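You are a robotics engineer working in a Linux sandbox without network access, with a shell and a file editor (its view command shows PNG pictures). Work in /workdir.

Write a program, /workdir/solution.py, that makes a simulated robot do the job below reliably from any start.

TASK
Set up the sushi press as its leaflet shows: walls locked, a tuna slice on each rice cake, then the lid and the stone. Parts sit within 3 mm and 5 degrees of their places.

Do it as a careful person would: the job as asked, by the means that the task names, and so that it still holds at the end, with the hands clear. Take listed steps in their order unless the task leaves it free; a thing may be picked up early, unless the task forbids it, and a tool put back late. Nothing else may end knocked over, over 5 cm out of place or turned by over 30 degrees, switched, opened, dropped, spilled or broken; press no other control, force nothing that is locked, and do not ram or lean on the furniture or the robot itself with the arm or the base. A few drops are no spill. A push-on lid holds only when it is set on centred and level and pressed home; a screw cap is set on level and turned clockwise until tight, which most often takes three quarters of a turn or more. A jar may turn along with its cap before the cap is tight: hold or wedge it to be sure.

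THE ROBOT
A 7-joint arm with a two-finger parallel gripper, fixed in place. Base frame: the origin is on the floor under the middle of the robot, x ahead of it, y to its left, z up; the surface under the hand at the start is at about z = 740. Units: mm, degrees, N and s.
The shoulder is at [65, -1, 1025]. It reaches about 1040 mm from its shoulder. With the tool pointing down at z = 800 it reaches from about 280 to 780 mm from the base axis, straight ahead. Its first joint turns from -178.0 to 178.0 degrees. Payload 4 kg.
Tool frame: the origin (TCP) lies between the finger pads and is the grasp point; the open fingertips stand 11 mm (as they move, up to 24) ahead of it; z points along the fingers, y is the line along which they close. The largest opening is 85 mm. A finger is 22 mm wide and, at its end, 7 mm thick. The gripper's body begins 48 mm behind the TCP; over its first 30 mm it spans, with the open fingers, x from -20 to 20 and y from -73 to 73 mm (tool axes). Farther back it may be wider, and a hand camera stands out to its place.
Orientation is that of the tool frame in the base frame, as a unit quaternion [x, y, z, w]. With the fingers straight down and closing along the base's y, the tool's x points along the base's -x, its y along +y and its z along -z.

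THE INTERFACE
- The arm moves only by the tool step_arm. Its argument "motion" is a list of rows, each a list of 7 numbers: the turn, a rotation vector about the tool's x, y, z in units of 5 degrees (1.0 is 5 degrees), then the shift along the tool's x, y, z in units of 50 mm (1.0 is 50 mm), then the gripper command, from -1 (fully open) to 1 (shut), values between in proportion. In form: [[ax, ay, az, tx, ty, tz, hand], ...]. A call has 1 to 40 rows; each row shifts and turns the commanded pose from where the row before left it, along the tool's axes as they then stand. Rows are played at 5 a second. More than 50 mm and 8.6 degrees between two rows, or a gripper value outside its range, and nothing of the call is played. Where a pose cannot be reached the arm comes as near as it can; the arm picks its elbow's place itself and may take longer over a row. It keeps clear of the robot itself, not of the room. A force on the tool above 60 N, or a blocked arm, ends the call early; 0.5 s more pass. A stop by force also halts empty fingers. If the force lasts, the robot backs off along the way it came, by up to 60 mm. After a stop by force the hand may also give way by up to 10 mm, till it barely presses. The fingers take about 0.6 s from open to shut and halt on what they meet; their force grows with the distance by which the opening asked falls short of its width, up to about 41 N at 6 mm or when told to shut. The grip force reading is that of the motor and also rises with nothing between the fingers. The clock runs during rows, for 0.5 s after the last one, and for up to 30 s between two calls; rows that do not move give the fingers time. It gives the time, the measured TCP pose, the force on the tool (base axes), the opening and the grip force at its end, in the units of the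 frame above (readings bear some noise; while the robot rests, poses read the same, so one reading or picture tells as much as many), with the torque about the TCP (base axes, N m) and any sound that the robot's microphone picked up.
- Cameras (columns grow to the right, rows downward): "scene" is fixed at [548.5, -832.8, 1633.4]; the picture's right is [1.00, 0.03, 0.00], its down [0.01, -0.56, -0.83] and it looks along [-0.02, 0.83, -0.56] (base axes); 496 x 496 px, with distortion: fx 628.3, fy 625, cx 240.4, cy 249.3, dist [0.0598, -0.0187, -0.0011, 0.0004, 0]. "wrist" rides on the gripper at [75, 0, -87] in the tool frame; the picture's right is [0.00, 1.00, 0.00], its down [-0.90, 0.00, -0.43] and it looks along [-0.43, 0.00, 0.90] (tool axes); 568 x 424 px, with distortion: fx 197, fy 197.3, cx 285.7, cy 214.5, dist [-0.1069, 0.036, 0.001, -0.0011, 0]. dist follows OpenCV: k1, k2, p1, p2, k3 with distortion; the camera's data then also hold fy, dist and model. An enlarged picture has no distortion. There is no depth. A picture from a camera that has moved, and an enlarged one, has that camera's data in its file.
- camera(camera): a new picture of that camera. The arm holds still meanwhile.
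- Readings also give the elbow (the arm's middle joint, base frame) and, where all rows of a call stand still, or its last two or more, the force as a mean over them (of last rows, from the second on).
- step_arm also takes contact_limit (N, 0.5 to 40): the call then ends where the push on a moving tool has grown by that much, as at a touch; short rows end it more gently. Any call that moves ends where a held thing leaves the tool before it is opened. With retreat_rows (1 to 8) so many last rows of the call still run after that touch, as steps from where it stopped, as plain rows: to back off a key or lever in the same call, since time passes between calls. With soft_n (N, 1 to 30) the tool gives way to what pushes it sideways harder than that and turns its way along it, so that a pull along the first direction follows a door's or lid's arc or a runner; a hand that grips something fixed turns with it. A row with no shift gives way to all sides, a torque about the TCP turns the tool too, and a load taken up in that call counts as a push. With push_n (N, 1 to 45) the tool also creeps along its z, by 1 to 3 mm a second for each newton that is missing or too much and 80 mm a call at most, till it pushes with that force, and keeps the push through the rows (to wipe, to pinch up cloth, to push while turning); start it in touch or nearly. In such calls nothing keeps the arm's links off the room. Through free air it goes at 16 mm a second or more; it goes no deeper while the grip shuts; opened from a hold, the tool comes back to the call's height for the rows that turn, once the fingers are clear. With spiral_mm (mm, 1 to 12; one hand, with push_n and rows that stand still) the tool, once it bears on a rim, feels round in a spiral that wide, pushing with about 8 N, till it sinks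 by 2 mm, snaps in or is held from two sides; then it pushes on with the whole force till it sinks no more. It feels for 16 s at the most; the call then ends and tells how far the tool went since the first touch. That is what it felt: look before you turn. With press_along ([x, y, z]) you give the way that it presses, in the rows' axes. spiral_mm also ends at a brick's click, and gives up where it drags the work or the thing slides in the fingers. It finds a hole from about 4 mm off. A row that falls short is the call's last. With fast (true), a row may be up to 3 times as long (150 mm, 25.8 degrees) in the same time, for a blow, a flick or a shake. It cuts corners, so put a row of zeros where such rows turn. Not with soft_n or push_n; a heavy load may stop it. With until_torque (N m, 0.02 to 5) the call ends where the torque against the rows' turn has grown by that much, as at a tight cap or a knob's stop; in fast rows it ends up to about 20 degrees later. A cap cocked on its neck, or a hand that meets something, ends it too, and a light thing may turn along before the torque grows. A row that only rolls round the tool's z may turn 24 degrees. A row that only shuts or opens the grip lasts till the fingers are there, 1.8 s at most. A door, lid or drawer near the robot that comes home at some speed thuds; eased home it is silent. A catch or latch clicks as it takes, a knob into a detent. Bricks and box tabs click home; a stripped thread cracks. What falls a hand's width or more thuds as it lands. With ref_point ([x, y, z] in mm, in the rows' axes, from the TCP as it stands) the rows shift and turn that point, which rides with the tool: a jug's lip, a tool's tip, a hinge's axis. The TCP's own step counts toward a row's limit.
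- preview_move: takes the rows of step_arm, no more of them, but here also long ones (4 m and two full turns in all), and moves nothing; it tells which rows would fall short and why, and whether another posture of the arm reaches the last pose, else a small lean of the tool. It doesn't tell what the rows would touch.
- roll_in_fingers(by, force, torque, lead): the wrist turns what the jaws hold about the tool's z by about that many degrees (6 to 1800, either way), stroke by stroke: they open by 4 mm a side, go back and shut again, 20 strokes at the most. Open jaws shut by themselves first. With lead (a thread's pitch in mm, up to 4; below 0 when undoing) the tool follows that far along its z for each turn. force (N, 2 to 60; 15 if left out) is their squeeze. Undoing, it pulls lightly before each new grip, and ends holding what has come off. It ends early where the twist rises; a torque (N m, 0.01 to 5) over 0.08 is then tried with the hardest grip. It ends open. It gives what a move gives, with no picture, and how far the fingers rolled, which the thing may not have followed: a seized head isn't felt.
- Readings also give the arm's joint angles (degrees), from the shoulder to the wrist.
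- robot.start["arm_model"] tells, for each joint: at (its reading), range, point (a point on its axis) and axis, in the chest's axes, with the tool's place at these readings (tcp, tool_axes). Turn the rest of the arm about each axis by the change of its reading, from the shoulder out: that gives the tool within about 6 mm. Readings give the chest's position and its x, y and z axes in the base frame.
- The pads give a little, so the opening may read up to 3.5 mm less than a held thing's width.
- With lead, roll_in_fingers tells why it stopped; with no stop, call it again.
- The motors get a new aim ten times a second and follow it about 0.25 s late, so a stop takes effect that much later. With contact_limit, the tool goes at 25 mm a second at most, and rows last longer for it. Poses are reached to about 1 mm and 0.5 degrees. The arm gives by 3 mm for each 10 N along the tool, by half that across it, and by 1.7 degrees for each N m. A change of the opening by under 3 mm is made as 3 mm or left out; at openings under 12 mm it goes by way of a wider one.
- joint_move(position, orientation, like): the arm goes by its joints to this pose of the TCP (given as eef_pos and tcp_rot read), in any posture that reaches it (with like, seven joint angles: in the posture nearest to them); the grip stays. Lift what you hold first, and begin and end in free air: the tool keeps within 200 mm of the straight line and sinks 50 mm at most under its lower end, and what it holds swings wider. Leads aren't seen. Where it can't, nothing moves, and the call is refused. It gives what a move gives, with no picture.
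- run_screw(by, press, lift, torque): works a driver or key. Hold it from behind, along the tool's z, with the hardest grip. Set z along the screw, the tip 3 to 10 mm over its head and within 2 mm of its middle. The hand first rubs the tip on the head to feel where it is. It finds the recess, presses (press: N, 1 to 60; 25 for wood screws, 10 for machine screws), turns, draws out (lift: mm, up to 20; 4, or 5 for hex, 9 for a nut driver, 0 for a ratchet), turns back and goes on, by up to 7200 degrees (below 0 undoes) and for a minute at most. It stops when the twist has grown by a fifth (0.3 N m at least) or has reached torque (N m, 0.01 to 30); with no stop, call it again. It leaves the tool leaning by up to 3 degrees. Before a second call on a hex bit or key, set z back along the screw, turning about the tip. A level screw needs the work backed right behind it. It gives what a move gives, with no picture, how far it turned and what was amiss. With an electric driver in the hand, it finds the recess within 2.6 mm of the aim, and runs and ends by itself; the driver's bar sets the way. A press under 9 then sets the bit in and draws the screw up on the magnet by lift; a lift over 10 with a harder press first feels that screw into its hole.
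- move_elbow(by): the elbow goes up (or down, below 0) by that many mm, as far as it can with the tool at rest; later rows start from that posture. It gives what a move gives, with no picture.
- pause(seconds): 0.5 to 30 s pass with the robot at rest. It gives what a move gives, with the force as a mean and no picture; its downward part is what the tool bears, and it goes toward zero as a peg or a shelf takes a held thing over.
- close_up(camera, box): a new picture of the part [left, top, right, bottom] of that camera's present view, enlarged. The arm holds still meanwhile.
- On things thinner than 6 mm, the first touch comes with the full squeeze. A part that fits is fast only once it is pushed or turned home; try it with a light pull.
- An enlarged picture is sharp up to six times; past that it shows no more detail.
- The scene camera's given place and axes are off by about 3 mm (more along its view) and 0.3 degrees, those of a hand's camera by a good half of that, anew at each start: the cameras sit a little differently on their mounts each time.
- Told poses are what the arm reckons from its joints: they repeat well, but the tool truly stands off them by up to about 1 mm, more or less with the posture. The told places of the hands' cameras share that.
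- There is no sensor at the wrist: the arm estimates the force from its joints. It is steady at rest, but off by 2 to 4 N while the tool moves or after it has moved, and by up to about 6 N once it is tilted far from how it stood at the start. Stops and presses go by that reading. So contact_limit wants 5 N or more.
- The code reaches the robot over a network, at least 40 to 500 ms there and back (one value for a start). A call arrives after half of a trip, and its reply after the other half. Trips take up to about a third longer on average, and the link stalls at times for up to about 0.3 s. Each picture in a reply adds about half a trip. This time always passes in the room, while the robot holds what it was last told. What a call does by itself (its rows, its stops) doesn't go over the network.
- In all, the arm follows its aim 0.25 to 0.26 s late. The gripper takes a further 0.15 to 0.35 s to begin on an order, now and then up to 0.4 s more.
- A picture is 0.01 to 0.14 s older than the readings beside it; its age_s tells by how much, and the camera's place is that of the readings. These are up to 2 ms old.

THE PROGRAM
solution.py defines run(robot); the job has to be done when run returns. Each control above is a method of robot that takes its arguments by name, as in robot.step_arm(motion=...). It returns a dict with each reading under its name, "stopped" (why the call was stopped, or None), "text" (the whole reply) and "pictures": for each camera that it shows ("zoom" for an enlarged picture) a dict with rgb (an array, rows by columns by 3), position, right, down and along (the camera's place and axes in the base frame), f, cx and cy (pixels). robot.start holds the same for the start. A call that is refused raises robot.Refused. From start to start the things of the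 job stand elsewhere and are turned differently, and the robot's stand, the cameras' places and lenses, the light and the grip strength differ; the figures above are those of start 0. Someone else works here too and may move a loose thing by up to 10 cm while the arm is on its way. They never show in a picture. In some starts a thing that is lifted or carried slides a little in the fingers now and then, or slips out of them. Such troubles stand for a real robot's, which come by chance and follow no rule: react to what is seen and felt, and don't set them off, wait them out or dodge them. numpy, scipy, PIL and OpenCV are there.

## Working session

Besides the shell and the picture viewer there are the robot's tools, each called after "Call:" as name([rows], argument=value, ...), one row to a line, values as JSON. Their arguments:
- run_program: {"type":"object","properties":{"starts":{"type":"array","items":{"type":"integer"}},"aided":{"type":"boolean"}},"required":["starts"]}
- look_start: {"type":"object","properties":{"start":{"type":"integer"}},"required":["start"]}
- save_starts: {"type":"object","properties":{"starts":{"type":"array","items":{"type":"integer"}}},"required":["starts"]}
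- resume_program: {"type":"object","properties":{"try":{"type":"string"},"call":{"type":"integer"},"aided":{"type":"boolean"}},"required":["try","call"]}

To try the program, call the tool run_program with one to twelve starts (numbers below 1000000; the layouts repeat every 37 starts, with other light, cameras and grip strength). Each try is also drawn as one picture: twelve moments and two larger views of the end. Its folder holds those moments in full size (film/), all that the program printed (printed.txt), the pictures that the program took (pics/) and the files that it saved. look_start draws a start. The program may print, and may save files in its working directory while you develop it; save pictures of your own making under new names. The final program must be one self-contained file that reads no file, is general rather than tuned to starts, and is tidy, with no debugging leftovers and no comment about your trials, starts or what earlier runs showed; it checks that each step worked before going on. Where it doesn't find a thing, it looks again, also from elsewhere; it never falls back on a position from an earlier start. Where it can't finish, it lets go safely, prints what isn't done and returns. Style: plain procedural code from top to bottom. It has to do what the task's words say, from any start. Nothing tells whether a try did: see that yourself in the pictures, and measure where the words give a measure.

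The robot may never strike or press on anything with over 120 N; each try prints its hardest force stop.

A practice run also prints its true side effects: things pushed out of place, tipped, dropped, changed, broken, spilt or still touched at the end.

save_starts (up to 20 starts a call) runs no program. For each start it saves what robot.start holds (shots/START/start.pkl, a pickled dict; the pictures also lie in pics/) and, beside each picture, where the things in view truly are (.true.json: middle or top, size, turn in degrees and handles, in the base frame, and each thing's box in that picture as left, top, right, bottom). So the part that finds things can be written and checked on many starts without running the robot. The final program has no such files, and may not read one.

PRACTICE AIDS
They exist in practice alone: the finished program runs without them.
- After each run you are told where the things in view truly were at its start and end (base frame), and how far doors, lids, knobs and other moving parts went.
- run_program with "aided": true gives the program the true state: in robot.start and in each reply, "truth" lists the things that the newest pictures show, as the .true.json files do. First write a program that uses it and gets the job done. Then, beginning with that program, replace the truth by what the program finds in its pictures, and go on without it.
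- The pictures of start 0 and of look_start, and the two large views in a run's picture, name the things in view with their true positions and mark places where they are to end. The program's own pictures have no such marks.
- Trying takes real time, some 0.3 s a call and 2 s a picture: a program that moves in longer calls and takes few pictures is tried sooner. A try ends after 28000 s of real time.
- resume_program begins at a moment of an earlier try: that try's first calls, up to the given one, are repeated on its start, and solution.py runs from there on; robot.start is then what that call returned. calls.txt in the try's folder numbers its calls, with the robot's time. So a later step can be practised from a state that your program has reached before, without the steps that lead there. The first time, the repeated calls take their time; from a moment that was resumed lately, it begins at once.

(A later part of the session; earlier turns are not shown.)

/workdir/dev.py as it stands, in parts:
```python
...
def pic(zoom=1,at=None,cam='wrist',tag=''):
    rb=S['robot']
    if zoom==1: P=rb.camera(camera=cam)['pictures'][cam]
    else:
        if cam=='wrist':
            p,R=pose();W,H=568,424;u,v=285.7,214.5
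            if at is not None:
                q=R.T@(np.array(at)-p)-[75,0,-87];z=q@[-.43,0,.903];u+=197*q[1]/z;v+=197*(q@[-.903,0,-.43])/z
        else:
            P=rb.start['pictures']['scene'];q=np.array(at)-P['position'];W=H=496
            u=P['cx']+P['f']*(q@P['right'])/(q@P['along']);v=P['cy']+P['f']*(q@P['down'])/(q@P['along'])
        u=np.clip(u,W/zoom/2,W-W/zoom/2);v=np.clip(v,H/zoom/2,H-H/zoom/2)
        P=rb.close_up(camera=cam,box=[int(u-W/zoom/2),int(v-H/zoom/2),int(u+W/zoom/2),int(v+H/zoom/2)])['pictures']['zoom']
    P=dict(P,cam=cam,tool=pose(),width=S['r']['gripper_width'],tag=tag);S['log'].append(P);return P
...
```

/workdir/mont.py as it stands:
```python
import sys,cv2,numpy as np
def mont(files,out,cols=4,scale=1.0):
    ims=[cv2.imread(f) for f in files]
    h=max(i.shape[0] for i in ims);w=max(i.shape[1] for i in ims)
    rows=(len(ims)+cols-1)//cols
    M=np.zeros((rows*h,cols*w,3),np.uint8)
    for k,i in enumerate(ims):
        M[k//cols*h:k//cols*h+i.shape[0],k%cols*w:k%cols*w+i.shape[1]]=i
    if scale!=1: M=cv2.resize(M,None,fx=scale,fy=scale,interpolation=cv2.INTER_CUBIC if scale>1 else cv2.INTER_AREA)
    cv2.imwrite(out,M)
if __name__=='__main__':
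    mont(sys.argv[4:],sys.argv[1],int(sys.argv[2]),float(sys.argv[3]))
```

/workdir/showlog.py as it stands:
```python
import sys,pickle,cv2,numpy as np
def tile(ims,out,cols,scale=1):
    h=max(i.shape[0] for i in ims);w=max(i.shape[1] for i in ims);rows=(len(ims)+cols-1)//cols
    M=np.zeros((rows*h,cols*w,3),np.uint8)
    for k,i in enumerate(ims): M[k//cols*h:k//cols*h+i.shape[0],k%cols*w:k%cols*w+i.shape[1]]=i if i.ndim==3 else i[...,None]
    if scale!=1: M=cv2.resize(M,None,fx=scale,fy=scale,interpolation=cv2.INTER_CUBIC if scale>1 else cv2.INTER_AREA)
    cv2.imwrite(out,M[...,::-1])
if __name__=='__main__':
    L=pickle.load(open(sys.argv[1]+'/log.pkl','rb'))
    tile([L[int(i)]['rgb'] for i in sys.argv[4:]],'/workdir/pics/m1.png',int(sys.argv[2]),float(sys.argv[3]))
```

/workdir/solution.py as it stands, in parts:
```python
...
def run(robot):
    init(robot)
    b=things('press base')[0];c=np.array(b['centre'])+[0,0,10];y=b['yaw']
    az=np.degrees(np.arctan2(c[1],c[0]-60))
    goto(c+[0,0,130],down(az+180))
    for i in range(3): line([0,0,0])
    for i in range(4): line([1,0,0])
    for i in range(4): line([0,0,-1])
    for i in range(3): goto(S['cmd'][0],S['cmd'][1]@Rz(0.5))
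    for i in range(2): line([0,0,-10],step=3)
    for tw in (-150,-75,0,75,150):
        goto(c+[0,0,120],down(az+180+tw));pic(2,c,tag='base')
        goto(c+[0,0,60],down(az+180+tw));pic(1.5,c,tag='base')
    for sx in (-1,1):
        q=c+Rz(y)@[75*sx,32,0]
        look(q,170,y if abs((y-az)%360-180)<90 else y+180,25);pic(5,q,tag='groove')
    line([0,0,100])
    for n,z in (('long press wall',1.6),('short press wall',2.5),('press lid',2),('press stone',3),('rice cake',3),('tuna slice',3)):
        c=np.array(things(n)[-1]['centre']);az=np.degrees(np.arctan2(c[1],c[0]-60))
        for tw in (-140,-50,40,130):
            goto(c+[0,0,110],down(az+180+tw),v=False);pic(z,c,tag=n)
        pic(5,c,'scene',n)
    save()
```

View /workdir/pics/m1.png

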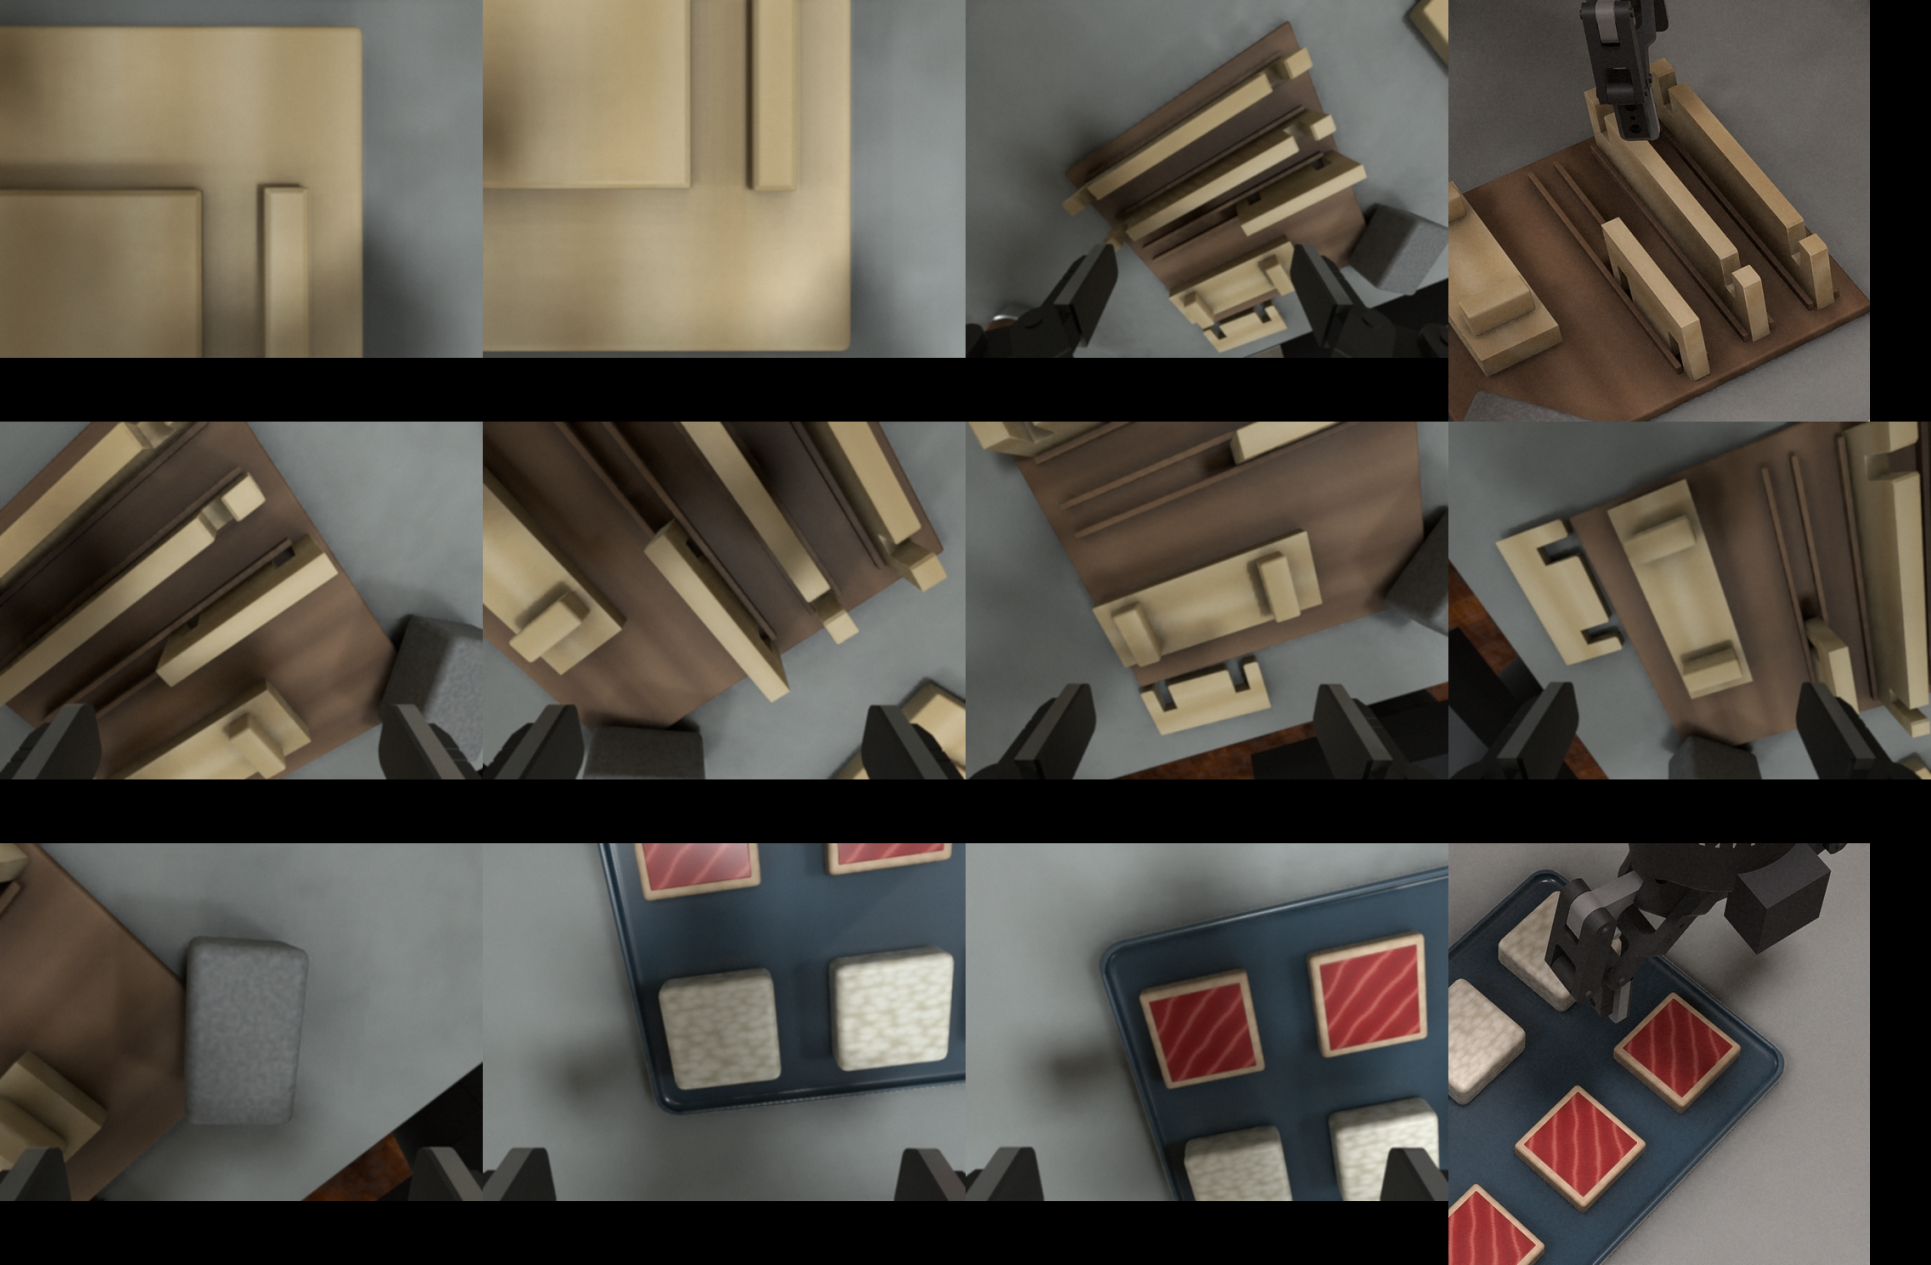

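```bash
cd /workdir; mkdir -p src; cat > src/a_head.py <<'E'
"""Sets up the sushi press: long walls, short walls, rice, tuna, lid, stone.

The parts are found and measured by fitting their shapes to pictures of the hand's camera.
A pose is a 4 x 4 matrix in the base frame; lengths are in mm and angles in degrees.
"""
import itertools

import cv2
import numpy as np
from scipy.spatial.transform import Rotation

TABLE = 740.0
EX, EY, EZ = np.eye(3)


# ---------------------------------------------------------------- poses

def turn(axis, angle):
    """Rotation matrix of a turn about a unit axis."""
    return Rotation.from_rotvec(np.radians(angle) * np.asarray(axis, float)).as_matrix()


def pose(place=(0, 0, 0), axes=np.eye(3)):
    matrix = np.eye(4)
    matrix[:3, :3], matrix[:3, 3] = axes, place
    return matrix


def inverse(matrix):
    return pose(-matrix[:3, :3].T @ matrix[:3, 3], matrix[:3, :3].T)


def apply(matrix, points):
    return np.asarray(points, float) @ matrix[:3, :3].T + matrix[:3, 3]


def shifted(matrix, by):
    return pose(matrix[:3, 3] + by, matrix[:3, :3])


def unit(vectors):
    return vectors / (np.linalg.norm(vectors, axis=-1, keepdims=True) + 1e-12)


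def turn_between(start, end):
    """Rotation vector, in base axes, that takes one pose's axes to the other's."""
    return np.degrees(Rotation.from_matrix(end[:3, :3] @ start[:3, :3].T).as_rotvec())


def nudged(matrix, change):
    """The pose turned about its own origin by change[:3] and shifted by change[3:]."""
    spin = Rotation.from_rotvec(np.radians(change[:3])).as_matrix()
    return pose(matrix[:3, 3] + change[3:], spin @ matrix[:3, :3])


def heading(vector):
    return np.degrees(np.arctan2(vector[1], vector[0]))


def wrapped(angle):
    return (angle + 180) % 360 - 180

E
cat > src/b_shapes.py <<'E'

# ---------------------------------------------------------------- shapes

def mirrored(x, y, z):
    """A box, given by its three spans, together with its mirror images in x and y."""
    spans = {(tuple(sorted(sx * v for v in x)), tuple(sorted(sy * v for v in y)), z)
             for sx in (1, -1) for sy in (1, -1)}
    return [np.array(span, float).T for span in sorted(spans)]


def within(boxes, points, margin=0.0):
    """Which points lie in one of the boxes, each given by its low and high corner."""
    points = points[..., None, :]
    return ((points > boxes[:, 0] - margin) & (points < boxes[:, 1] + margin)).all(-1).any(-1)


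def spread(low, high, step, inset):
    count = max(1, int(round((high - low - 2 * inset) / step)))
    return low + inset + (np.arange(count) + 0.5) * (high - low - 2 * inset) / count


def shape(boxes, radius, colour):
    """A solid made of boxes, with points along its outer edges and on its faces."""
    boxes = np.array(boxes)
    edges, faces = [], []
    for box, k in itertools.product(boxes, range(3)):
        i, j = (k + 1) % 3, (k + 2) % 3
        ek, ei, ej = np.eye(3)[[k, i, j]]
        for si, sj, t in itertools.product((0, 1), (0, 1), spread(*box[:, k], 4, radius)):
            point = ek * t + ei * box[si, i] + ej * box[sj, j]
            a, b = ei * (2 * si - 1), ej * (2 * sj - 1)
            if not within(boxes, point + 0.3 * np.array([a + b, a - b, b - a])).any():
                edges.append((point, ek, a, b))
        for side, u, v in itertools.product((0, 1), spread(*box[:, i], 8, 1),
                                            spread(*box[:, j], 8, 1)):
            point, normal = ek * box[side, k] + ei * u + ej * v, ek * (2 * side - 1)
            if not within(boxes, point + 0.3 * normal):
                faces.append((point, normal))
    return {"boxes": boxes, "half": boxes[:, 1].max(0), "radius": radius, "colour": colour,
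            "edges": np.array(edges), "faces": np.array(faces)}


SHAPES = {
    "base": shape(mirrored((-110, 110), (-60, 60), (-12, 6))
                  + mirrored((-75, 75), (-26, 26), (6, 12))
                  + mirrored((-75, 75), (39, 47), (6, 12)), 1.0, "wood"),
    "long wall": shape(mirrored((-102, 102), (-6, 6), (-24, 0))
                       + mirrored((-75, 75), (-6, 6), (0, 24))
                       + mirrored((89, 102), (-6, 6), (0, 24)), 0.6, "wood"),
    "short wall": shape(mirrored((-50, 50), (-6, 6), (0, 24))
                        + mirrored((-25.5, 25.5), (-6, 6), (-24, 0))
                        + mirrored((39, 50), (-6, 6), (-24, 0)), 0.6, "wood"),
    "lid": shape(mirrored((-74, 74), (-25, 25), (-17, 1))
                 + mirrored((42, 58), (-20, 20), (1, 17)), 1.0, "wood"),
    "stone": shape(mirrored((-37, 37), (-23, 23), (-22.5, 22.5)), 4.0, "grey"),
    "rice cake": shape(mirrored((-23.5, 23.5), (-23.5, 23.5), (-10, 10)), 3.0, "rice"),
    "tuna slice": shape(mirrored((-23, 23), (-23, 23), (-5.5, 5.5)), 2.0, "tuna"),
}


def fingertip(width):
    """How far the fingertips stand ahead of the TCP at this opening."""
    return np.sqrt(57.5 ** 2 - (width / 2 - 5.7) ** 2) - 33.0


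def hand_boxes(width):
    """The fingers, their links and the gripper's body, in the tool frame."""
    tip, gap = fingertip(width), width / 2
    return np.array(mirrored((-11, 11), (gap, gap + 8), (tip - 7, tip))
                    + mirrored((-11, 11), (gap, gap + 14), (tip - 37, tip - 7))
                    + mirrored((-19.5, 19.5), (gap - 1, gap + 31), (tip - 52, tip - 37))
                    + mirrored((-20, 20), (min(gap, 8), max(gap + 31, 66)), (-80, tip - 52))
                    + mirrored((-20, 20), (-38, 38), (-80, -64))
                    + mirrored((-38, 38), (-45, 45), (-150, -80)))

E
cat > src/c_fit.py <<'E'

# ---------------------------------------------------------------- fitting shapes to pictures

MOUNT = np.zeros(6)  # how the hand's camera sits off its told place, in its own axes


def make_view(picture, tool=None, width=None):
    """A picture without distortion, with its camera's data and the hand's state."""
    rgb, f, cx, cy = picture["rgb"], picture["f"], picture["cx"], picture["cy"]
    if "dist" in picture:
        lens = np.array([[f, 0, cx], [0, picture["fy"], cy], [0, 0, 1]])
        plain = np.array([[f, 0, cx], [0, f, cy], [0, 0, 1]])
        rgb = cv2.undistort(rgb, lens, np.array(picture["dist"], float), None, plain)
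    axes = Rotation.from_matrix(np.array([picture[k] for k in ("right", "down", "along")]).T)
    return {"rgb": cv2.GaussianBlur(rgb.astype(np.float32), (0, 0), 0.8), "f": f,
            "centre": np.array([cx, cy]), "told": pose(picture["position"], axes.as_matrix()),
            "tool": tool, "width": width}


def camera_of(view):
    return view["told"] if view["tool"] is None else view["told"] @ nudged(np.eye(4), MOUNT)


def project(view, points):
    """Pixels of points, and the points in the camera's frame."""
    local = apply(inverse(camera_of(view)), points)
    return view["centre"] + view["f"] * local[..., :2] / np.maximum(local[..., 2:], 1), local


def in_picture(view, pixels, border=2):
    size = np.array(view["rgb"].shape[1::-1])
    return ((pixels > border) & (pixels < size - 1 - border)).all(-1)


def sample(image, pixels):
    """Values of an image at a two-dimensional array of pixels."""
    return cv2.remap(image, pixels.astype(np.float32), None, cv2.INTER_LINEAR,
                     borderMode=cv2.BORDER_REPLICATE)


def shaded(boxes, place, eye, points, margin=0.0):
    """Which points are hidden from the eye by a solid that stands at this place."""
    back = inverse(place)
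    eye = apply(back, eye)
    rays = (apply(back, points) - eye)[:, None, :] + 1e-9
    low, high = (boxes[:, 0] - margin - eye) / rays, (boxes[:, 1] + margin - eye) / rays
    enter, leave = np.minimum(low, high).max(-1), np.maximum(low, high).min(-1)
    return ((enter < leave) & (enter < 1) & (leave > 0)).any(-1)


def in_sight(view, part, others, points):
    """Which points on a part show in the picture."""
    eye = camera_of(view)[:3, 3]
    seen = in_picture(view, project(view, points)[0], 4)
    seen &= ~shaded(SHAPES[part["kind"]]["boxes"], part["pose"], eye, points)
    for other in others:
        if other is not part and seen.any():
            seen[seen] = ~shaded(SHAPES[other["kind"]]["boxes"], other["pose"], eye, points[seen])
    if view["tool"] is not None:
        seen &= ~shaded(hand_boxes(view["width"]), view["tool"], eye, points, 0.5)
    return seen


def edges_in(view, part, others):
    """The part's edge points in sight, their directions, and which are on its outline."""
    model, place = SHAPES[part["kind"]], part["pose"]
    points = apply(place, model["edges"][:, 0])
    along, a, b = (model["edges"][:, k] @ place[:3, :3].T for k in (1, 2, 3))
    to_eye = unit(camera_of(view)[:3, 3] - points)
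    facing = np.sort([(to_eye * a).sum(1), (to_eye * b).sum(1)], axis=0)
    outline = facing[0] < 0.0
    grazing = (facing[0] > 0.0) & (facing[0] < 0.1)
    seen = (facing[1] > 0.1) & ~grazing & in_sight(view, part, others, points + 0.4 * (a + b))
    outward = unit(np.cross(along, to_eye))
    outward *= np.sign((outward * (a + b)).sum(1, keepdims=True))
    outward[~outline] = unit(a + b)[~outline]
    points = points + model["radius"] * (outward - a - b)
    return points[seen], along[seen], outline[seen], np.nonzero(seen)[0]


def match_edges(view, points, along, reach):
    """Looks across each edge for the best step in the picture, up to reach (mm) away.

    Gives the distance to it, its strength, and the direction in which the edge point has to
    go to close that distance, all at the point's depth.
    """
    pixels, local = project(view, points)
    tangent = unit(project(view, points + 0.1 * along)[0] - pixels)
    normal = tangent[:, ::-1] * [1, -1]
    scale = local[:, 2] / view["f"]
    count = int(np.clip(reach / np.median(scale), 2.5, 40) * 2)
    steps = np.arange(-count - 2, count + 3) / 2
    line = pixels[:, None] + steps[None, :, None] * normal[:, None]
    profile = sum(sample(view["rgb"], line + k * tangent[:, None]) for k in (-1.5, 0, 1.5)) / 3
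    slope = profile[:, 2:] - profile[:, :-2]
    bright = slope.mean(-1)
    strength = np.sqrt(bright ** 2 + 3 * ((slope - bright[..., None]) ** 2).sum(-1))
    strength /= profile.mean((1, 2))[:, None] + 20
    before, here, after = strength[:, :-2], strength[:, 1:-1], strength[:, 2:]
    worth = here * (here >= before) * (here >= after) * np.exp(-(2.4 * steps[2:-2] / count) ** 2)
    best = (np.arange(len(points)), worth.argmax(1))
    bend = np.minimum(before[best] - 2 * here[best] + after[best], -1e-9)
    found = steps[2:-2][best[1]] + np.clip((before[best] - after[best]) / bend / 4, -0.25, 0.25)
    pull = np.c_[normal, -(normal * local[:, :2]).sum(1) / local[:, 2]]
    return found * scale, here[best] * (worth[best] > 0), pull, local


def fit(part, views, others=(), reaches=(6, 4, 2.5, 1.5, 1.2), stiff=None, calibrate=False):
    """Moves a part's pose, and on request the camera's mount, onto the edges in the views.

    stiff tells how far the pose may be off its present one, as spreads of the three turns
    and three shifts in the part's own axes.
    """
    first = part["pose"]
    prior = np.kron(np.eye(2), first[:3, :3].T) / np.array(stiff or [15] * 3 + [15] * 3)[:, None]
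    mount_prior = np.diag(1 / np.array([0.2] * 3 + [2.0] * 3)) * (1 if calibrate else 1e4)
    mount_goal = np.zeros(6) if calibrate else MOUNT.copy()
    for reach in reaches:
        rows, gaps, weights = [], [], []
        for view in views:
            points, along, outline, _ = edges_in(view, part, others)
            if len(points) < 4:
                continue
            gap, strength, pull, local = match_edges(view, points, along, reach)
            way = pull @ camera_of(view)[:3, :3].T
            lever = np.radians(np.cross(points - part["pose"][:3, 3], way))
            rows.append(np.c_[lever, way, -np.radians(np.cross(local, pull)), -pull])
            gaps.append(gap)
            weights.append(np.clip(strength / 0.06, 0, 1) ** 2 * np.where(outline, 1, 0.3))
        if not rows:
            return
        rows, gaps, weights = np.vstack(rows), np.concatenate(gaps), np.concatenate(weights)
        held = np.block([[prior, np.zeros((6, 6))], [np.zeros((6, 6)), mount_prior]])
        home = np.r_[turn_between(part["pose"], first), first[:3, 3] - part["pose"][:3, 3],
                     mount_goal - MOUNT]
        change = np.zeros(12)
        for spread_mm in reach * np.array([0.8, 0.5, 0.35, 0.35]):
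            trust = weights / (1 + ((gaps - rows @ change) / spread_mm) ** 2) ** 2 / spread_mm
            change = np.linalg.solve((rows.T * trust) @ rows + held.T @ held,
                                     (rows.T * trust) @ gaps + held.T @ held @ home)
        part["pose"] = nudged(part["pose"], change[:6])
        MOUNT[:] += change[6:] * calibrate

E
cat > build.sh <<'E'
#!/bin/bash
cd /workdir; cat src/[a-z]_*.py > core.py
E
chmod +x build.sh; ./build.sh
cat > tools.py <<'E'
import pickle,json,sys,os,numpy as np,cv2
sys.path.insert(0,'/workdir')
import core as C
from core import *
from showlog import tile
np.set_printoptions(suppress=True,precision=2,linewidth=200)
KIND={'press base':'base','long press wall':'long wall','short press wall':'short wall','press lid':'lid','press stone':'stone','rice cake':'rice cake','tuna slice':'tuna slice'}
def truth(s):
    T={}
    for c in ('scene','wrist'):
        for t in json.load(open(f'/workdir/shots/{s%37}/pics/000_{c}.true.json'))['things']:
            if t['name'] in KIND: T[(t['name'],tuple(t['centre']))]=t
    return [dict(kind=KIND[t['name']],pose=pose(t['centre'],turn(EZ,t['yaw'])),tilt=t['tilt']) for t in T.values()]
def oldview(P): return make_view(P,pose(*P['tool']) if P['cam']=='wrist' else None,P['width'])
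def draw(view,parts,up=1):
    im=np.clip(view['rgb'],0,255).astype(np.uint8)
    im=cv2.resize(im,None,fx=up,fy=up,interpolation=cv2.INTER_CUBIC)
    for p in parts:
        pts,al,ol=edges_in(view,p,parts)[:3]
        for (u,v),o in zip((project(view,pts)[0]+.5)*up-.5,ol):
            cv2.circle(im,(int(u*16),int(v*16)),14,(0,255,0) if o else (255,0,255),-1,cv2.LINE_AA,4)
    return im
def desc(T):
    R=T[:3,:3];return '%s yaw %.2f tilt %.2f'%(T[:3,3],heading(R[:,0]),np.degrees(np.arccos(np.clip(R[2,2],-1,1))))
def edge_report(part,views,others,reach=2.5):
    E=SHAPES[part['kind']]['edges'];G={}
    for v in views:
        pts,al,ol,idx=edges_in(v,part,others)
        if len(pts)<4: continue
        gap,st,pull,loc=match_edges(v,pts,al,reach)
        way=pull@camera_of(v)[:3,:3].T@part['pose'][:3,:3]
        for i,g,s,w,o in zip(idx,gap,st,way,ol):
            p,d,a,b=E[i];k=int(np.argmax(d))
            key=('xyz'[k],)+tuple(float(abs(p[j]) if j<2 else p[j]) for j in range(3) if j!=k)
            ax=[j for j in range(3) if j!=k]
            if s>0.03: G.setdefault(key,[]).append([w[j]*(np.sign(p[j]) if j<2 else 1) for j in ax]+[g,o])
    for k,v in sorted(G.items()):
        v=np.array(v);out=''
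        for nm,m in (('outl',v[:,3]>0),('crease',v[:,3]==0)):
            if m.sum()<8: continue
            A=v[m,:2];b=v[m,2];x=np.zeros(2)
            for it in range(10):
                w=1/(1+((b-A@x)/(0.4 if it>3 else 1))**2)**2;x=np.linalg.solve((A.T*w)@A+np.eye(2)*.5,(A.T*w)@b)
            out+=' %s n=%d -> %s sd %.2f'%(nm,m.sum(),x+k[1:],np.median(abs(b-A@x)))
        if out: print('  ',k,out)
E
cat > t1.py <<'E'
from tools import *
L=pickle.load(open('runs/006_start7/log.pkl','rb'));parts=truth(7)
V=[oldview(P) for P in L]
base=[p for p in parts if p['kind']=='base'][0]
vs=[v for v,P in zip(V,L) if P['tag']=='base']
fit(base,vs,parts,stiff=[.05,.05,5,5,5,.1],calibrate=True)
fit(base,vs,parts,reaches=(1.5,1,1,1),stiff=[.05,.05,5,5,5,.1],calibrate=True)
print(desc(base['pose']),MOUNT)
for v in vs:
    b=dict(base);fit(b,[v],reaches=(1.5,1,1),stiff=[.01,.01,5,5,5,5]);print(desc(b['pose']))
edge_report(base,vs,parts)
ims=[draw(vs[0],[base]),draw(vs[3],[base])]
for n,k in KIND.items():
    vs=[v for v,P in zip(V,L) if P['tag']==n and P['cam']=='wrist']
    if not vs: continue
    c=vs[0]['tool'][:3,3]
    p=min([p for p in parts if p['kind']==k],key=lambda p:np.linalg.norm(p['pose'][:2,3]-c[:2]))
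    print(k,desc(p['pose']));fit(p,vs,parts);fit(p,vs,parts,reaches=(2,1.5,1,1));print('->',desc(p['pose']));edge_report(p,vs,parts)
    ims.append(draw(vs[1],parts))
tile(ims,'pics/m1.png',4,.87)
E
python3 t1.py
```

```text
[ 461.45 -146.64  752.  ] yaw -159.83 tilt 0.01 [-0.17  0.13  0.04  0.94 -0.81 -1.34]
[ 461.38 -146.53  752.08] yaw -159.86 tilt 0.01
[ 461.46 -146.79  751.91] yaw -159.92 tilt 0.01
[ 461.6  -146.48  751.93] yaw -159.79 tilt 0.01
[ 461.3  -146.55  751.99] yaw -159.82 tilt 0.01
[ 461.44 -146.76  751.91] yaw -159.83 tilt 0.01
[ 461.57 -146.64  752.16] yaw -159.82 tilt 0.01
[ 461.14 -146.77  752.01] yaw -159.81 tilt 0.01
[ 461.55 -146.5   752.08] yaw -159.79 tilt 0.01
[ 461.32 -146.82  751.61] yaw -159.83 tilt 0.01
[ 461.61 -146.92  751.84] yaw -159.86 tilt 0.01
   ('x', 26.0, 12.0)  outl n=425 -> [25.24 13.68] sd 0.14 crease n=243 -> [25.47 11.65] sd 0.07
   ('x', 39.0, 12.0)  outl n=287 -> [38.92 12.74] sd 0.12 crease n=441 -> [38.66 12.58] sd 0.10
   ('x', 47.0, 12.0)  outl n=387 -> [47.4  13.54] sd 0.22 crease n=139 -> [47.64 11.61] sd 0.11
   ('x', 60.0, 6.0)  outl n=798 -> [60.08  5.74] sd 0.07
   ('y', 75.0, 12.0)  outl n=195 -> [74.44 13.48] sd 0.28
   ('y', 110.0, 6.0)  outl n=454 -> [110.07   5.98] sd 0.12
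   ('z', 75.0, 26.0)  outl n=11 -> [74.92 26.13] sd 0.20
   ('z', 75.0, 39.0)  outl n=20 -> [75.2  38.37] sd 0.20
long wall [522. 143. 772.] yaw -91.00 tilt 0.00
-> [522.18 142.67 774.47] yaw -91.57 tilt 0.22
   ('x', 6.0, -24.0)  outl n=201 -> [  6.56 -22.72] sd 0.31
   ('x', 6.0, 0.0)  outl n=9 -> [ 6.2  -0.02] sd 0.21 crease n=29 -> [ 6.58 -0.22] sd 0.61
   ('x', 6.0, 24.0)  outl n=166 -> [ 6.24 23.47] sd 0.06 crease n=160 -> [ 6.33 23.19] sd 0.08
   ('y', 75.0, 24.0)  outl n=24 -> [74.88 23.16] sd 0.14
   ('y', 89.0, 24.0)  crease n=14 -> [89.   23.87] sd 0.40
   ('y', 102.0, 24.0)  outl n=18 -> [102.18  23.21] sd 0.19
   ('z', 75.0, 6.0)  outl n=43 -> [74.77  6.01] sd 0.18
   ('z', 89.0, 6.0)  outl n=42 -> [88.24  5.97] sd 0.29 crease n=40 -> [88.82  5.54] sd 0.63
   ('z', 102.0, 6.0)  outl n=85 -> [102.27   6.06] sd 0.11
short wall [476.  84. 772.] yaw -91.00 tilt 0.00
-> [475.65  83.96 774.12] yaw -91.52 tilt 0.29
   ('x', 6.0, -24.0)  outl n=64 -> [  5.95 -23.92] sd 0.32
   ('x', 6.0, 0.0)  outl n=24 -> [6.2  0.05] sd 0.12
   ('x', 6.0, 24.0)  outl n=100 -> [ 5.88 24.43] sd 0.10 crease n=99 -> [ 6.41 24.41] sd 0.10
   ('y', 50.0, 24.0)  outl n=18 -> [50.37 24.19] sd 0.24
   ('z', 25.5, 6.0)  outl n=24 -> [25.63  6.35] sd 0.22 crease n=15 -> [25.56  6.03] sd 0.22
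   ('z', 39.0, 6.0)  outl n=23 -> [38.39  6.26] sd 0.33 crease n=24 -> [38.96  5.84] sd 0.72
   ('z', 50.0, 6.0)  outl n=71 -> [50.03  6.24] sd 0.10
lid [398. 182. 765.] yaw -91.00 tilt 0.00
-> [398.04 181.68 766.27] yaw -91.59 tilt 0.41
   ('x', 20.0, 17.0)  outl n=32 -> [20.58 16.41] sd 0.32 crease n=16 -> [20.18 16.94] sd 0.13
   ('x', 25.0, -17.0)  outl n=70 -> [ 24.81 -16.99] sd 0.04
   ('x', 25.0, 1.0)  outl n=124 -> [25.33  0.1 ] sd 0.09 crease n=71 -> [25.79  0.72] sd 0.15
   ('y', 42.0, 17.0)  outl n=18 -> [40.74 17.2 ] sd 0.24 crease n=40 -> [40.96 16.46] sd 0.47
   ('y', 58.0, 17.0)  outl n=51 -> [56.32 16.69] sd 0.14
   ('y', 74.0, 1.0)  outl n=96 -> [74.3   0.41] sd 0.10
   ('z', 42.0, 20.0)  outl n=15 -> [41.47 20.24] sd 0.30
   ('z', 58.0, 20.0)  outl n=9 -> [58.34 20.54] sd 1.68
   ('z', 74.0, 25.0)  outl n=14 -> [74.31 25.14] sd 0.42
stone [360.  22. 769.] yaw 130.00 tilt 0.00
-> [360.16  22.12 770.9 ] yaw 130.33 tilt 8.96
   ('x', 23.0, -22.5)  outl n=32 -> [ 22.92 -22.36] sd 0.05
   ('x', 23.0, 22.5)  outl n=80 -> [23.04 22.19] sd 0.09 crease n=26 -> [23.67 22.49] sd 0.65
   ('y', 37.0, 22.5)  outl n=55 -> [36.95 22.66] sd 0.08 crease n=8 -> [37.83 22.18] sd 0.06
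   ('z', 37.0, 23.0)  outl n=48 -> [36.77 22.77] sd 0.17
rice cake [ 514. -339.  754.] yaw -80.00 tilt 0.00
-> [ 514.18 -339.07  756.21] yaw -79.87 tilt 0.57
   ('x', 23.5, -10.0)  outl n=20 -> [23.39 -9.98] sd 0.04
   ('x', 23.5, 10.0)  outl n=60 -> [23.6   9.56] sd 0.14 crease n=20 -> [24.61  9.68] sd 0.16
   ('y', 23.5, -10.0)  outl n=20 -> [23.23 -9.94] sd 0.04
   ('y', 23.5, 10.0)  outl n=60 -> [23.56  9.79] sd 0.09 crease n=20 -> [24.33  9.74] sd 0.25
   ('z', 23.5, 23.5)  outl n=32 -> [23.3  23.37] sd 0.16
tuna slice [ 528. -418.  749.] yaw -80.00 tilt 0.00
-> [ 528.35 -417.97  751.75] yaw -80.15 tilt 0.51
   ('x', 23.0, -5.5)  outl n=20 -> [23.05 -5.53] sd 0.04
   ('x', 23.0, 5.5)  outl n=60 -> [23.13  5.22] sd 0.05 crease n=20 -> [23.67  5.23] sd 0.16
   ('y', 23.0, -5.5)  outl n=20 -> [22.96 -5.49] sd 0.05
   ('y', 23.0, 5.5)  outl n=60 -> [23.25  5.12] sd 0.11 crease n=20 -> [23.59  5.31] sd 0.13
   ('z', 23.0, 23.0)  outl n=16 -> [23.08 22.99] sd 0.13
```

View /workdir/pics/m1.png

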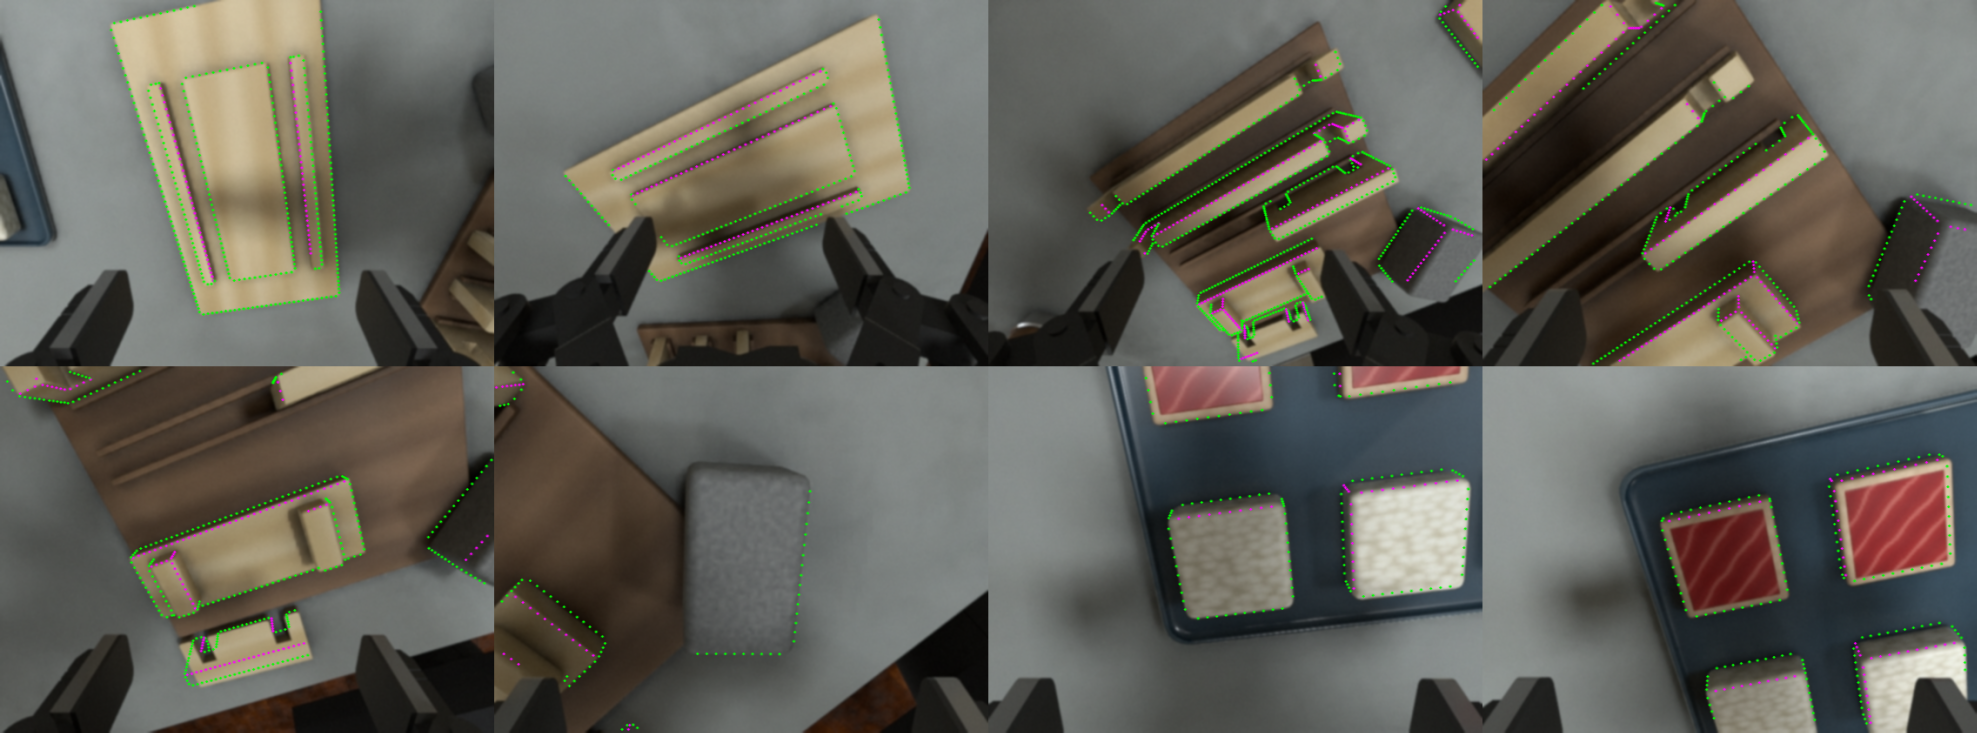

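```bash
cd /workdir; python3 - <<'E'
import re
s=open('src/b_shapes.py').read()
s=s.replace("(-12, 6))","(-12, 4))").replace("(-26, 26), (6, 12))","(-25.4, 25.4), (4, 12))").replace("(39, 47), (6, 12))","(38.6, 47.4), (4, 12))")
s=s.replace("(-75, 75), (-25.4","(-74.6, 74.6), (-25.4")
s=s.replace("(42, 58), (-20, 20)","(41, 57), (-20, 20)").replace("(89, 102)","(88.5, 102)").replace("(39, 50)","(38.5, 50)")
open('src/b_shapes.py','w').write(s)
s=open('src/c_fit.py').read()
s=s.replace('''    grazing = (facing[0] > 0.0) & (facing[0] < 0.1)
    seen = (facing[1] > 0.1) & ~grazing & in_sight(view, part, others, points + 0.4 * (a + b))
''','''    weight = np.where(outline, np.where(facing[1] > 0.1, 1.0, 0.3), 0.3 * (facing[0] > 0.1))
    seen = (facing[1] > 0) & (weight > 0) & in_sight(view, part, others, points + 0.4 * (a + b))
''').replace("outline[seen], np.nonzero","weight[seen], np.nonzero").replace("points, along, outline, _ = edges_in","points, along, weight, _ = edges_in").replace("np.where(outline, 1, 0.3))","weight)")
s=s.replace("and which are on its outline","and how much each is worth")
open('src/c_fit.py','w').write(s)
s=open('tools.py').read()
s=s.replace("if o else","if o>.5 else").replace("+[g,o])","+[g,o>.5])")
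open('tools.py','w').write(s)
E
./build.sh; cat >> t1.py <<'E'
# scene zoom pictures of start 0 for heights
import glob
parts=truth(0)
for n,kinds in ((7,['base']),(8,['long wall']),(9,['lid']),(10,['short wall'])):
    P=json.load(open('runs/003_start0/pics/%03d_zoom.json'%n));P['rgb']=cv2.imread('runs/003_start0/pics/%03d_zoom.png'%n)[...,::-1]
    v=make_view(P)
    for p in parts:
        if p['kind'] in kinds and p['tilt'] in (0,90) and in_picture(v,project(v,p['pose'][:3,3])[0]):
            if p['tilt']==90: p['pose']=p['pose']@pose(axes=turn(EX,-90))
            fit(p,[v],reaches=(14,12,9,6,4,3,2,1.5,1,1),stiff=[.3,.3,.3,9,9,9]);print('scene',p['kind'],desc(p['pose']))
            cv2.imwrite('pics/s%d.png'%n,draw(v,[p],2)[...,::-1])
E
python3 t1.py | grep -v '^\['; python3 mont.py pics/m1.png 2 0.9 pics/s7.png pics/s8.png pics/s9.png pics/s10.png
```

```text
   ('x', 25.4, 12.0)  outl n=425 -> [25.1  12.47] sd 0.15 crease n=245 -> [25.46 11.06] sd 0.06
   ('x', 38.6, 12.0)  outl n=287 -> [38.83 12.29] sd 0.12 crease n=439 -> [38.47 11.34] sd 0.09
   ('x', 47.4, 12.0)  outl n=384 -> [47.25 12.14] sd 0.20 crease n=111 -> [47.71 12.03] sd 0.21
   ('x', 60.0, -12.0)  crease n=216 -> [ 59.28 -11.8 ] sd 0.23
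   ('x', 60.0, 4.0)  outl n=803 -> [59.89  4.29] sd 0.08
   ('y', 74.6, 12.0)  outl n=158 -> [74.06 12.2 ] sd 0.22
   ('y', 75.0, 12.0)  outl n=46 -> [74.46 12.37] sd 0.19
   ('y', 110.0, 4.0)  outl n=468 -> [109.93   4.12] sd 0.12
   ('z', 74.6, 25.4)  outl n=22 -> [74.82 25.69] sd 0.31
   ('z', 75.0, 38.6)  outl n=42 -> [75.   38.16] sd 0.27
   ('z', 75.0, 47.4)  outl n=12 -> [75.17 47.65] sd 0.65 crease n=9 -> [74.97 46.99] sd 0.48
   ('z', 110.0, 60.0)  crease n=32 -> [109.9   59.44] sd 0.14
long wall [522. 143. 772.] yaw -91.00 tilt 0.00
-> [522.18 142.63 773.21] yaw -91.56 tilt 0.23
   ('x', 6.0, -24.0)  outl n=201 -> [  6.58 -22.75] sd 0.30
   ('x', 6.0, 0.0)  outl n=9 -> [6.29 0.03] sd 0.26 crease n=30 -> [ 6.51 -0.19] sd 0.71
   ('x', 6.0, 24.0)  outl n=167 -> [ 6.23 23.53] sd 0.06 crease n=160 -> [ 6.32 23.35] sd 0.09
   ('y', 75.0, 24.0)  outl n=24 -> [74.65 23.02] sd 0.13
   ('y', 88.5, 24.0)  crease n=19 -> [88.64 23.64] sd 0.46
   ('y', 102.0, 24.0)  outl n=18 -> [101.82  23.57] sd 0.25
   ('z', 75.0, 6.0)  outl n=43 -> [74.5   5.98] sd 0.15
   ('z', 88.5, 6.0)  outl n=42 -> [87.68  5.87] sd 0.20 crease n=40 -> [87.82  5.64] sd 0.45
   ('z', 102.0, 6.0)  outl n=85 -> [101.98   6.04] sd 0.09
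short wall [476.  84. 772.] yaw -91.00 tilt 0.00
-> [475.65  83.79 772.84] yaw -91.47 tilt 0.30
   ('x', 6.0, -24.0)  outl n=72 -> [  6.01 -23.89] sd 0.27
   ('x', 6.0, 0.0)  outl n=24 -> [6.2  0.06] sd 0.13
   ('x', 6.0, 24.0)  outl n=100 -> [ 5.87 24.42] sd 0.10 crease n=99 -> [ 6.36 24.4 ] sd 0.09
   ('y', 50.0, 24.0)  outl n=18 -> [50.11 24.14] sd 0.15
   ('z', 25.5, 6.0)  outl n=24 -> [25.61  6.32] sd 0.13 crease n=15 -> [25.53  6.16] sd 0.28
   ('z', 38.5, 6.0)  outl n=24 -> [38.23  6.39] sd 0.15 crease n=24 -> [38.53  6.03] sd 0.69
   ('z', 50.0, 6.0)  outl n=70 -> [49.93  6.2 ] sd 0.12 crease n=24 -> [49.86  5.94] sd 0.12
lid [398. 182. 765.] yaw -91.00 tilt 0.00
-> [398.07 181.62 764.56] yaw -91.53 tilt 0.17
   ('x', 20.0, 17.0)  outl n=32 -> [20.55 16.53] sd 0.22 crease n=16 -> [19.98 17.01] sd 0.06
   ('x', 25.0, -17.0)  outl n=70 -> [ 24.66 -16.93] sd 0.06 crease n=72 -> [ 24.92 -17.01] sd 0.05
   ('x', 25.0, 1.0)  outl n=124 -> [25.33  0.22] sd 0.08 crease n=71 -> [25.62  0.84] sd 0.07
   ('y', 41.0, 17.0)  outl n=18 -> [40.29 17.12] sd 0.13 crease n=40 -> [40.74 16.84] sd 0.40
   ('y', 57.0, 17.0)  outl n=60 -> [55.92 17.24] sd 0.10
   ('y', 74.0, 1.0)  outl n=96 -> [74.17  0.46] sd 0.12
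   ('z', 41.0, 20.0)  outl n=16 -> [40.78 20.05] sd 0.17 crease n=23 -> [40.86 19.84] sd 0.49
   ('z', 57.0, 20.0)  outl n=15 -> [56.09 19.62] sd 0.59 crease n=11 -> [56.94 19.71] sd 1.17
   ('z', 74.0, 25.0)  outl n=14 -> [74.21 24.99] sd 0.44 crease n=16 -> [73.84 24.95] sd 0.10
stone [360.  22. 769.] yaw 130.00 tilt 0.00
-> [360.14  22.13 769.37] yaw 130.35 tilt 9.12
   ('x', 23.0, -22.5)  outl n=32 -> [ 22.8 -22.4] sd 0.09 crease n=16 -> [ 22.98 -22.5 ] sd 0.05
   ('x', 23.0, 22.5)  outl n=80 -> [22.99 22.33] sd 0.09 crease n=28 -> [23.95 22.42] sd 0.24
   ('y', 37.0, -22.5)  crease n=10 -> [ 36.62 -22.47] sd 0.05
   ('y', 37.0, 22.5)  outl n=55 -> [36.91 22.71] sd 0.08 crease n=8 -> [37.73 22.22] sd 0.10
   ('z', 37.0, 23.0)  outl n=48 -> [36.77 22.56] sd 0.14 crease n=18 -> [36.51 22.69] sd 0.09
rice cake [ 514. -339.  754.] yaw -80.00 tilt 0.00
-> [ 514.19 -339.07  754.69] yaw -79.73 tilt 0.77
   ('x', 23.5, -10.0)  outl n=20 -> [23.28 -9.95] sd 0.05
   ('x', 23.5, 10.0)  outl n=60 -> [23.55  9.71] sd 0.13 crease n=20 -> [24.49  9.73] sd 0.14
   ('y', 23.5, -10.0)  outl n=20 -> [23.12 -9.91] sd 0.03
   ('y', 23.5, 10.0)  outl n=60 -> [23.5  9.9] sd 0.10 crease n=20 -> [24.13  9.8 ] sd 0.24
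   ('z', 23.5, 23.5)  outl n=32 -> [23.24 23.31] sd 0.15
tuna slice [ 528. -418.  749.] yaw -80.00 tilt 0.00
-> [ 528.33 -417.97  750.34] yaw -80.10 tilt 0.58
   ('x', 23.0, -5.5)  outl n=20 -> [22.96 -5.51] sd 0.04
   ('x', 23.0, 5.5)  outl n=60 -> [23.07  5.25] sd 0.06 crease n=20 -> [23.57  5.27] sd 0.14
   ('y', 23.0, -5.5)  outl n=20 -> [22.86 -5.47] sd 0.03
   ('y', 23.0, 5.5)  outl n=60 -> [23.18  5.2 ] sd 0.12 crease n=20 -> [23.49  5.34] sd 0.12
   ('z', 23.0, 23.0)  outl n=16 -> [23.01 22.95] sd 0.13
scene base [353.85 318.58 744.66] yaw -128.95 tilt 0.05
scene long wall [253.   647.85 768.19] yaw -44.92 tilt 0.08
scene long wall [266.11 535.86 771.27] yaw -45.80 tilt 0.22
scene lid [ 81.82 530.51 754.83] yaw -30.07 tilt 0.25
scene short wall [428.72 509.98 742.72] yaw 114.15 tilt 90.03
```

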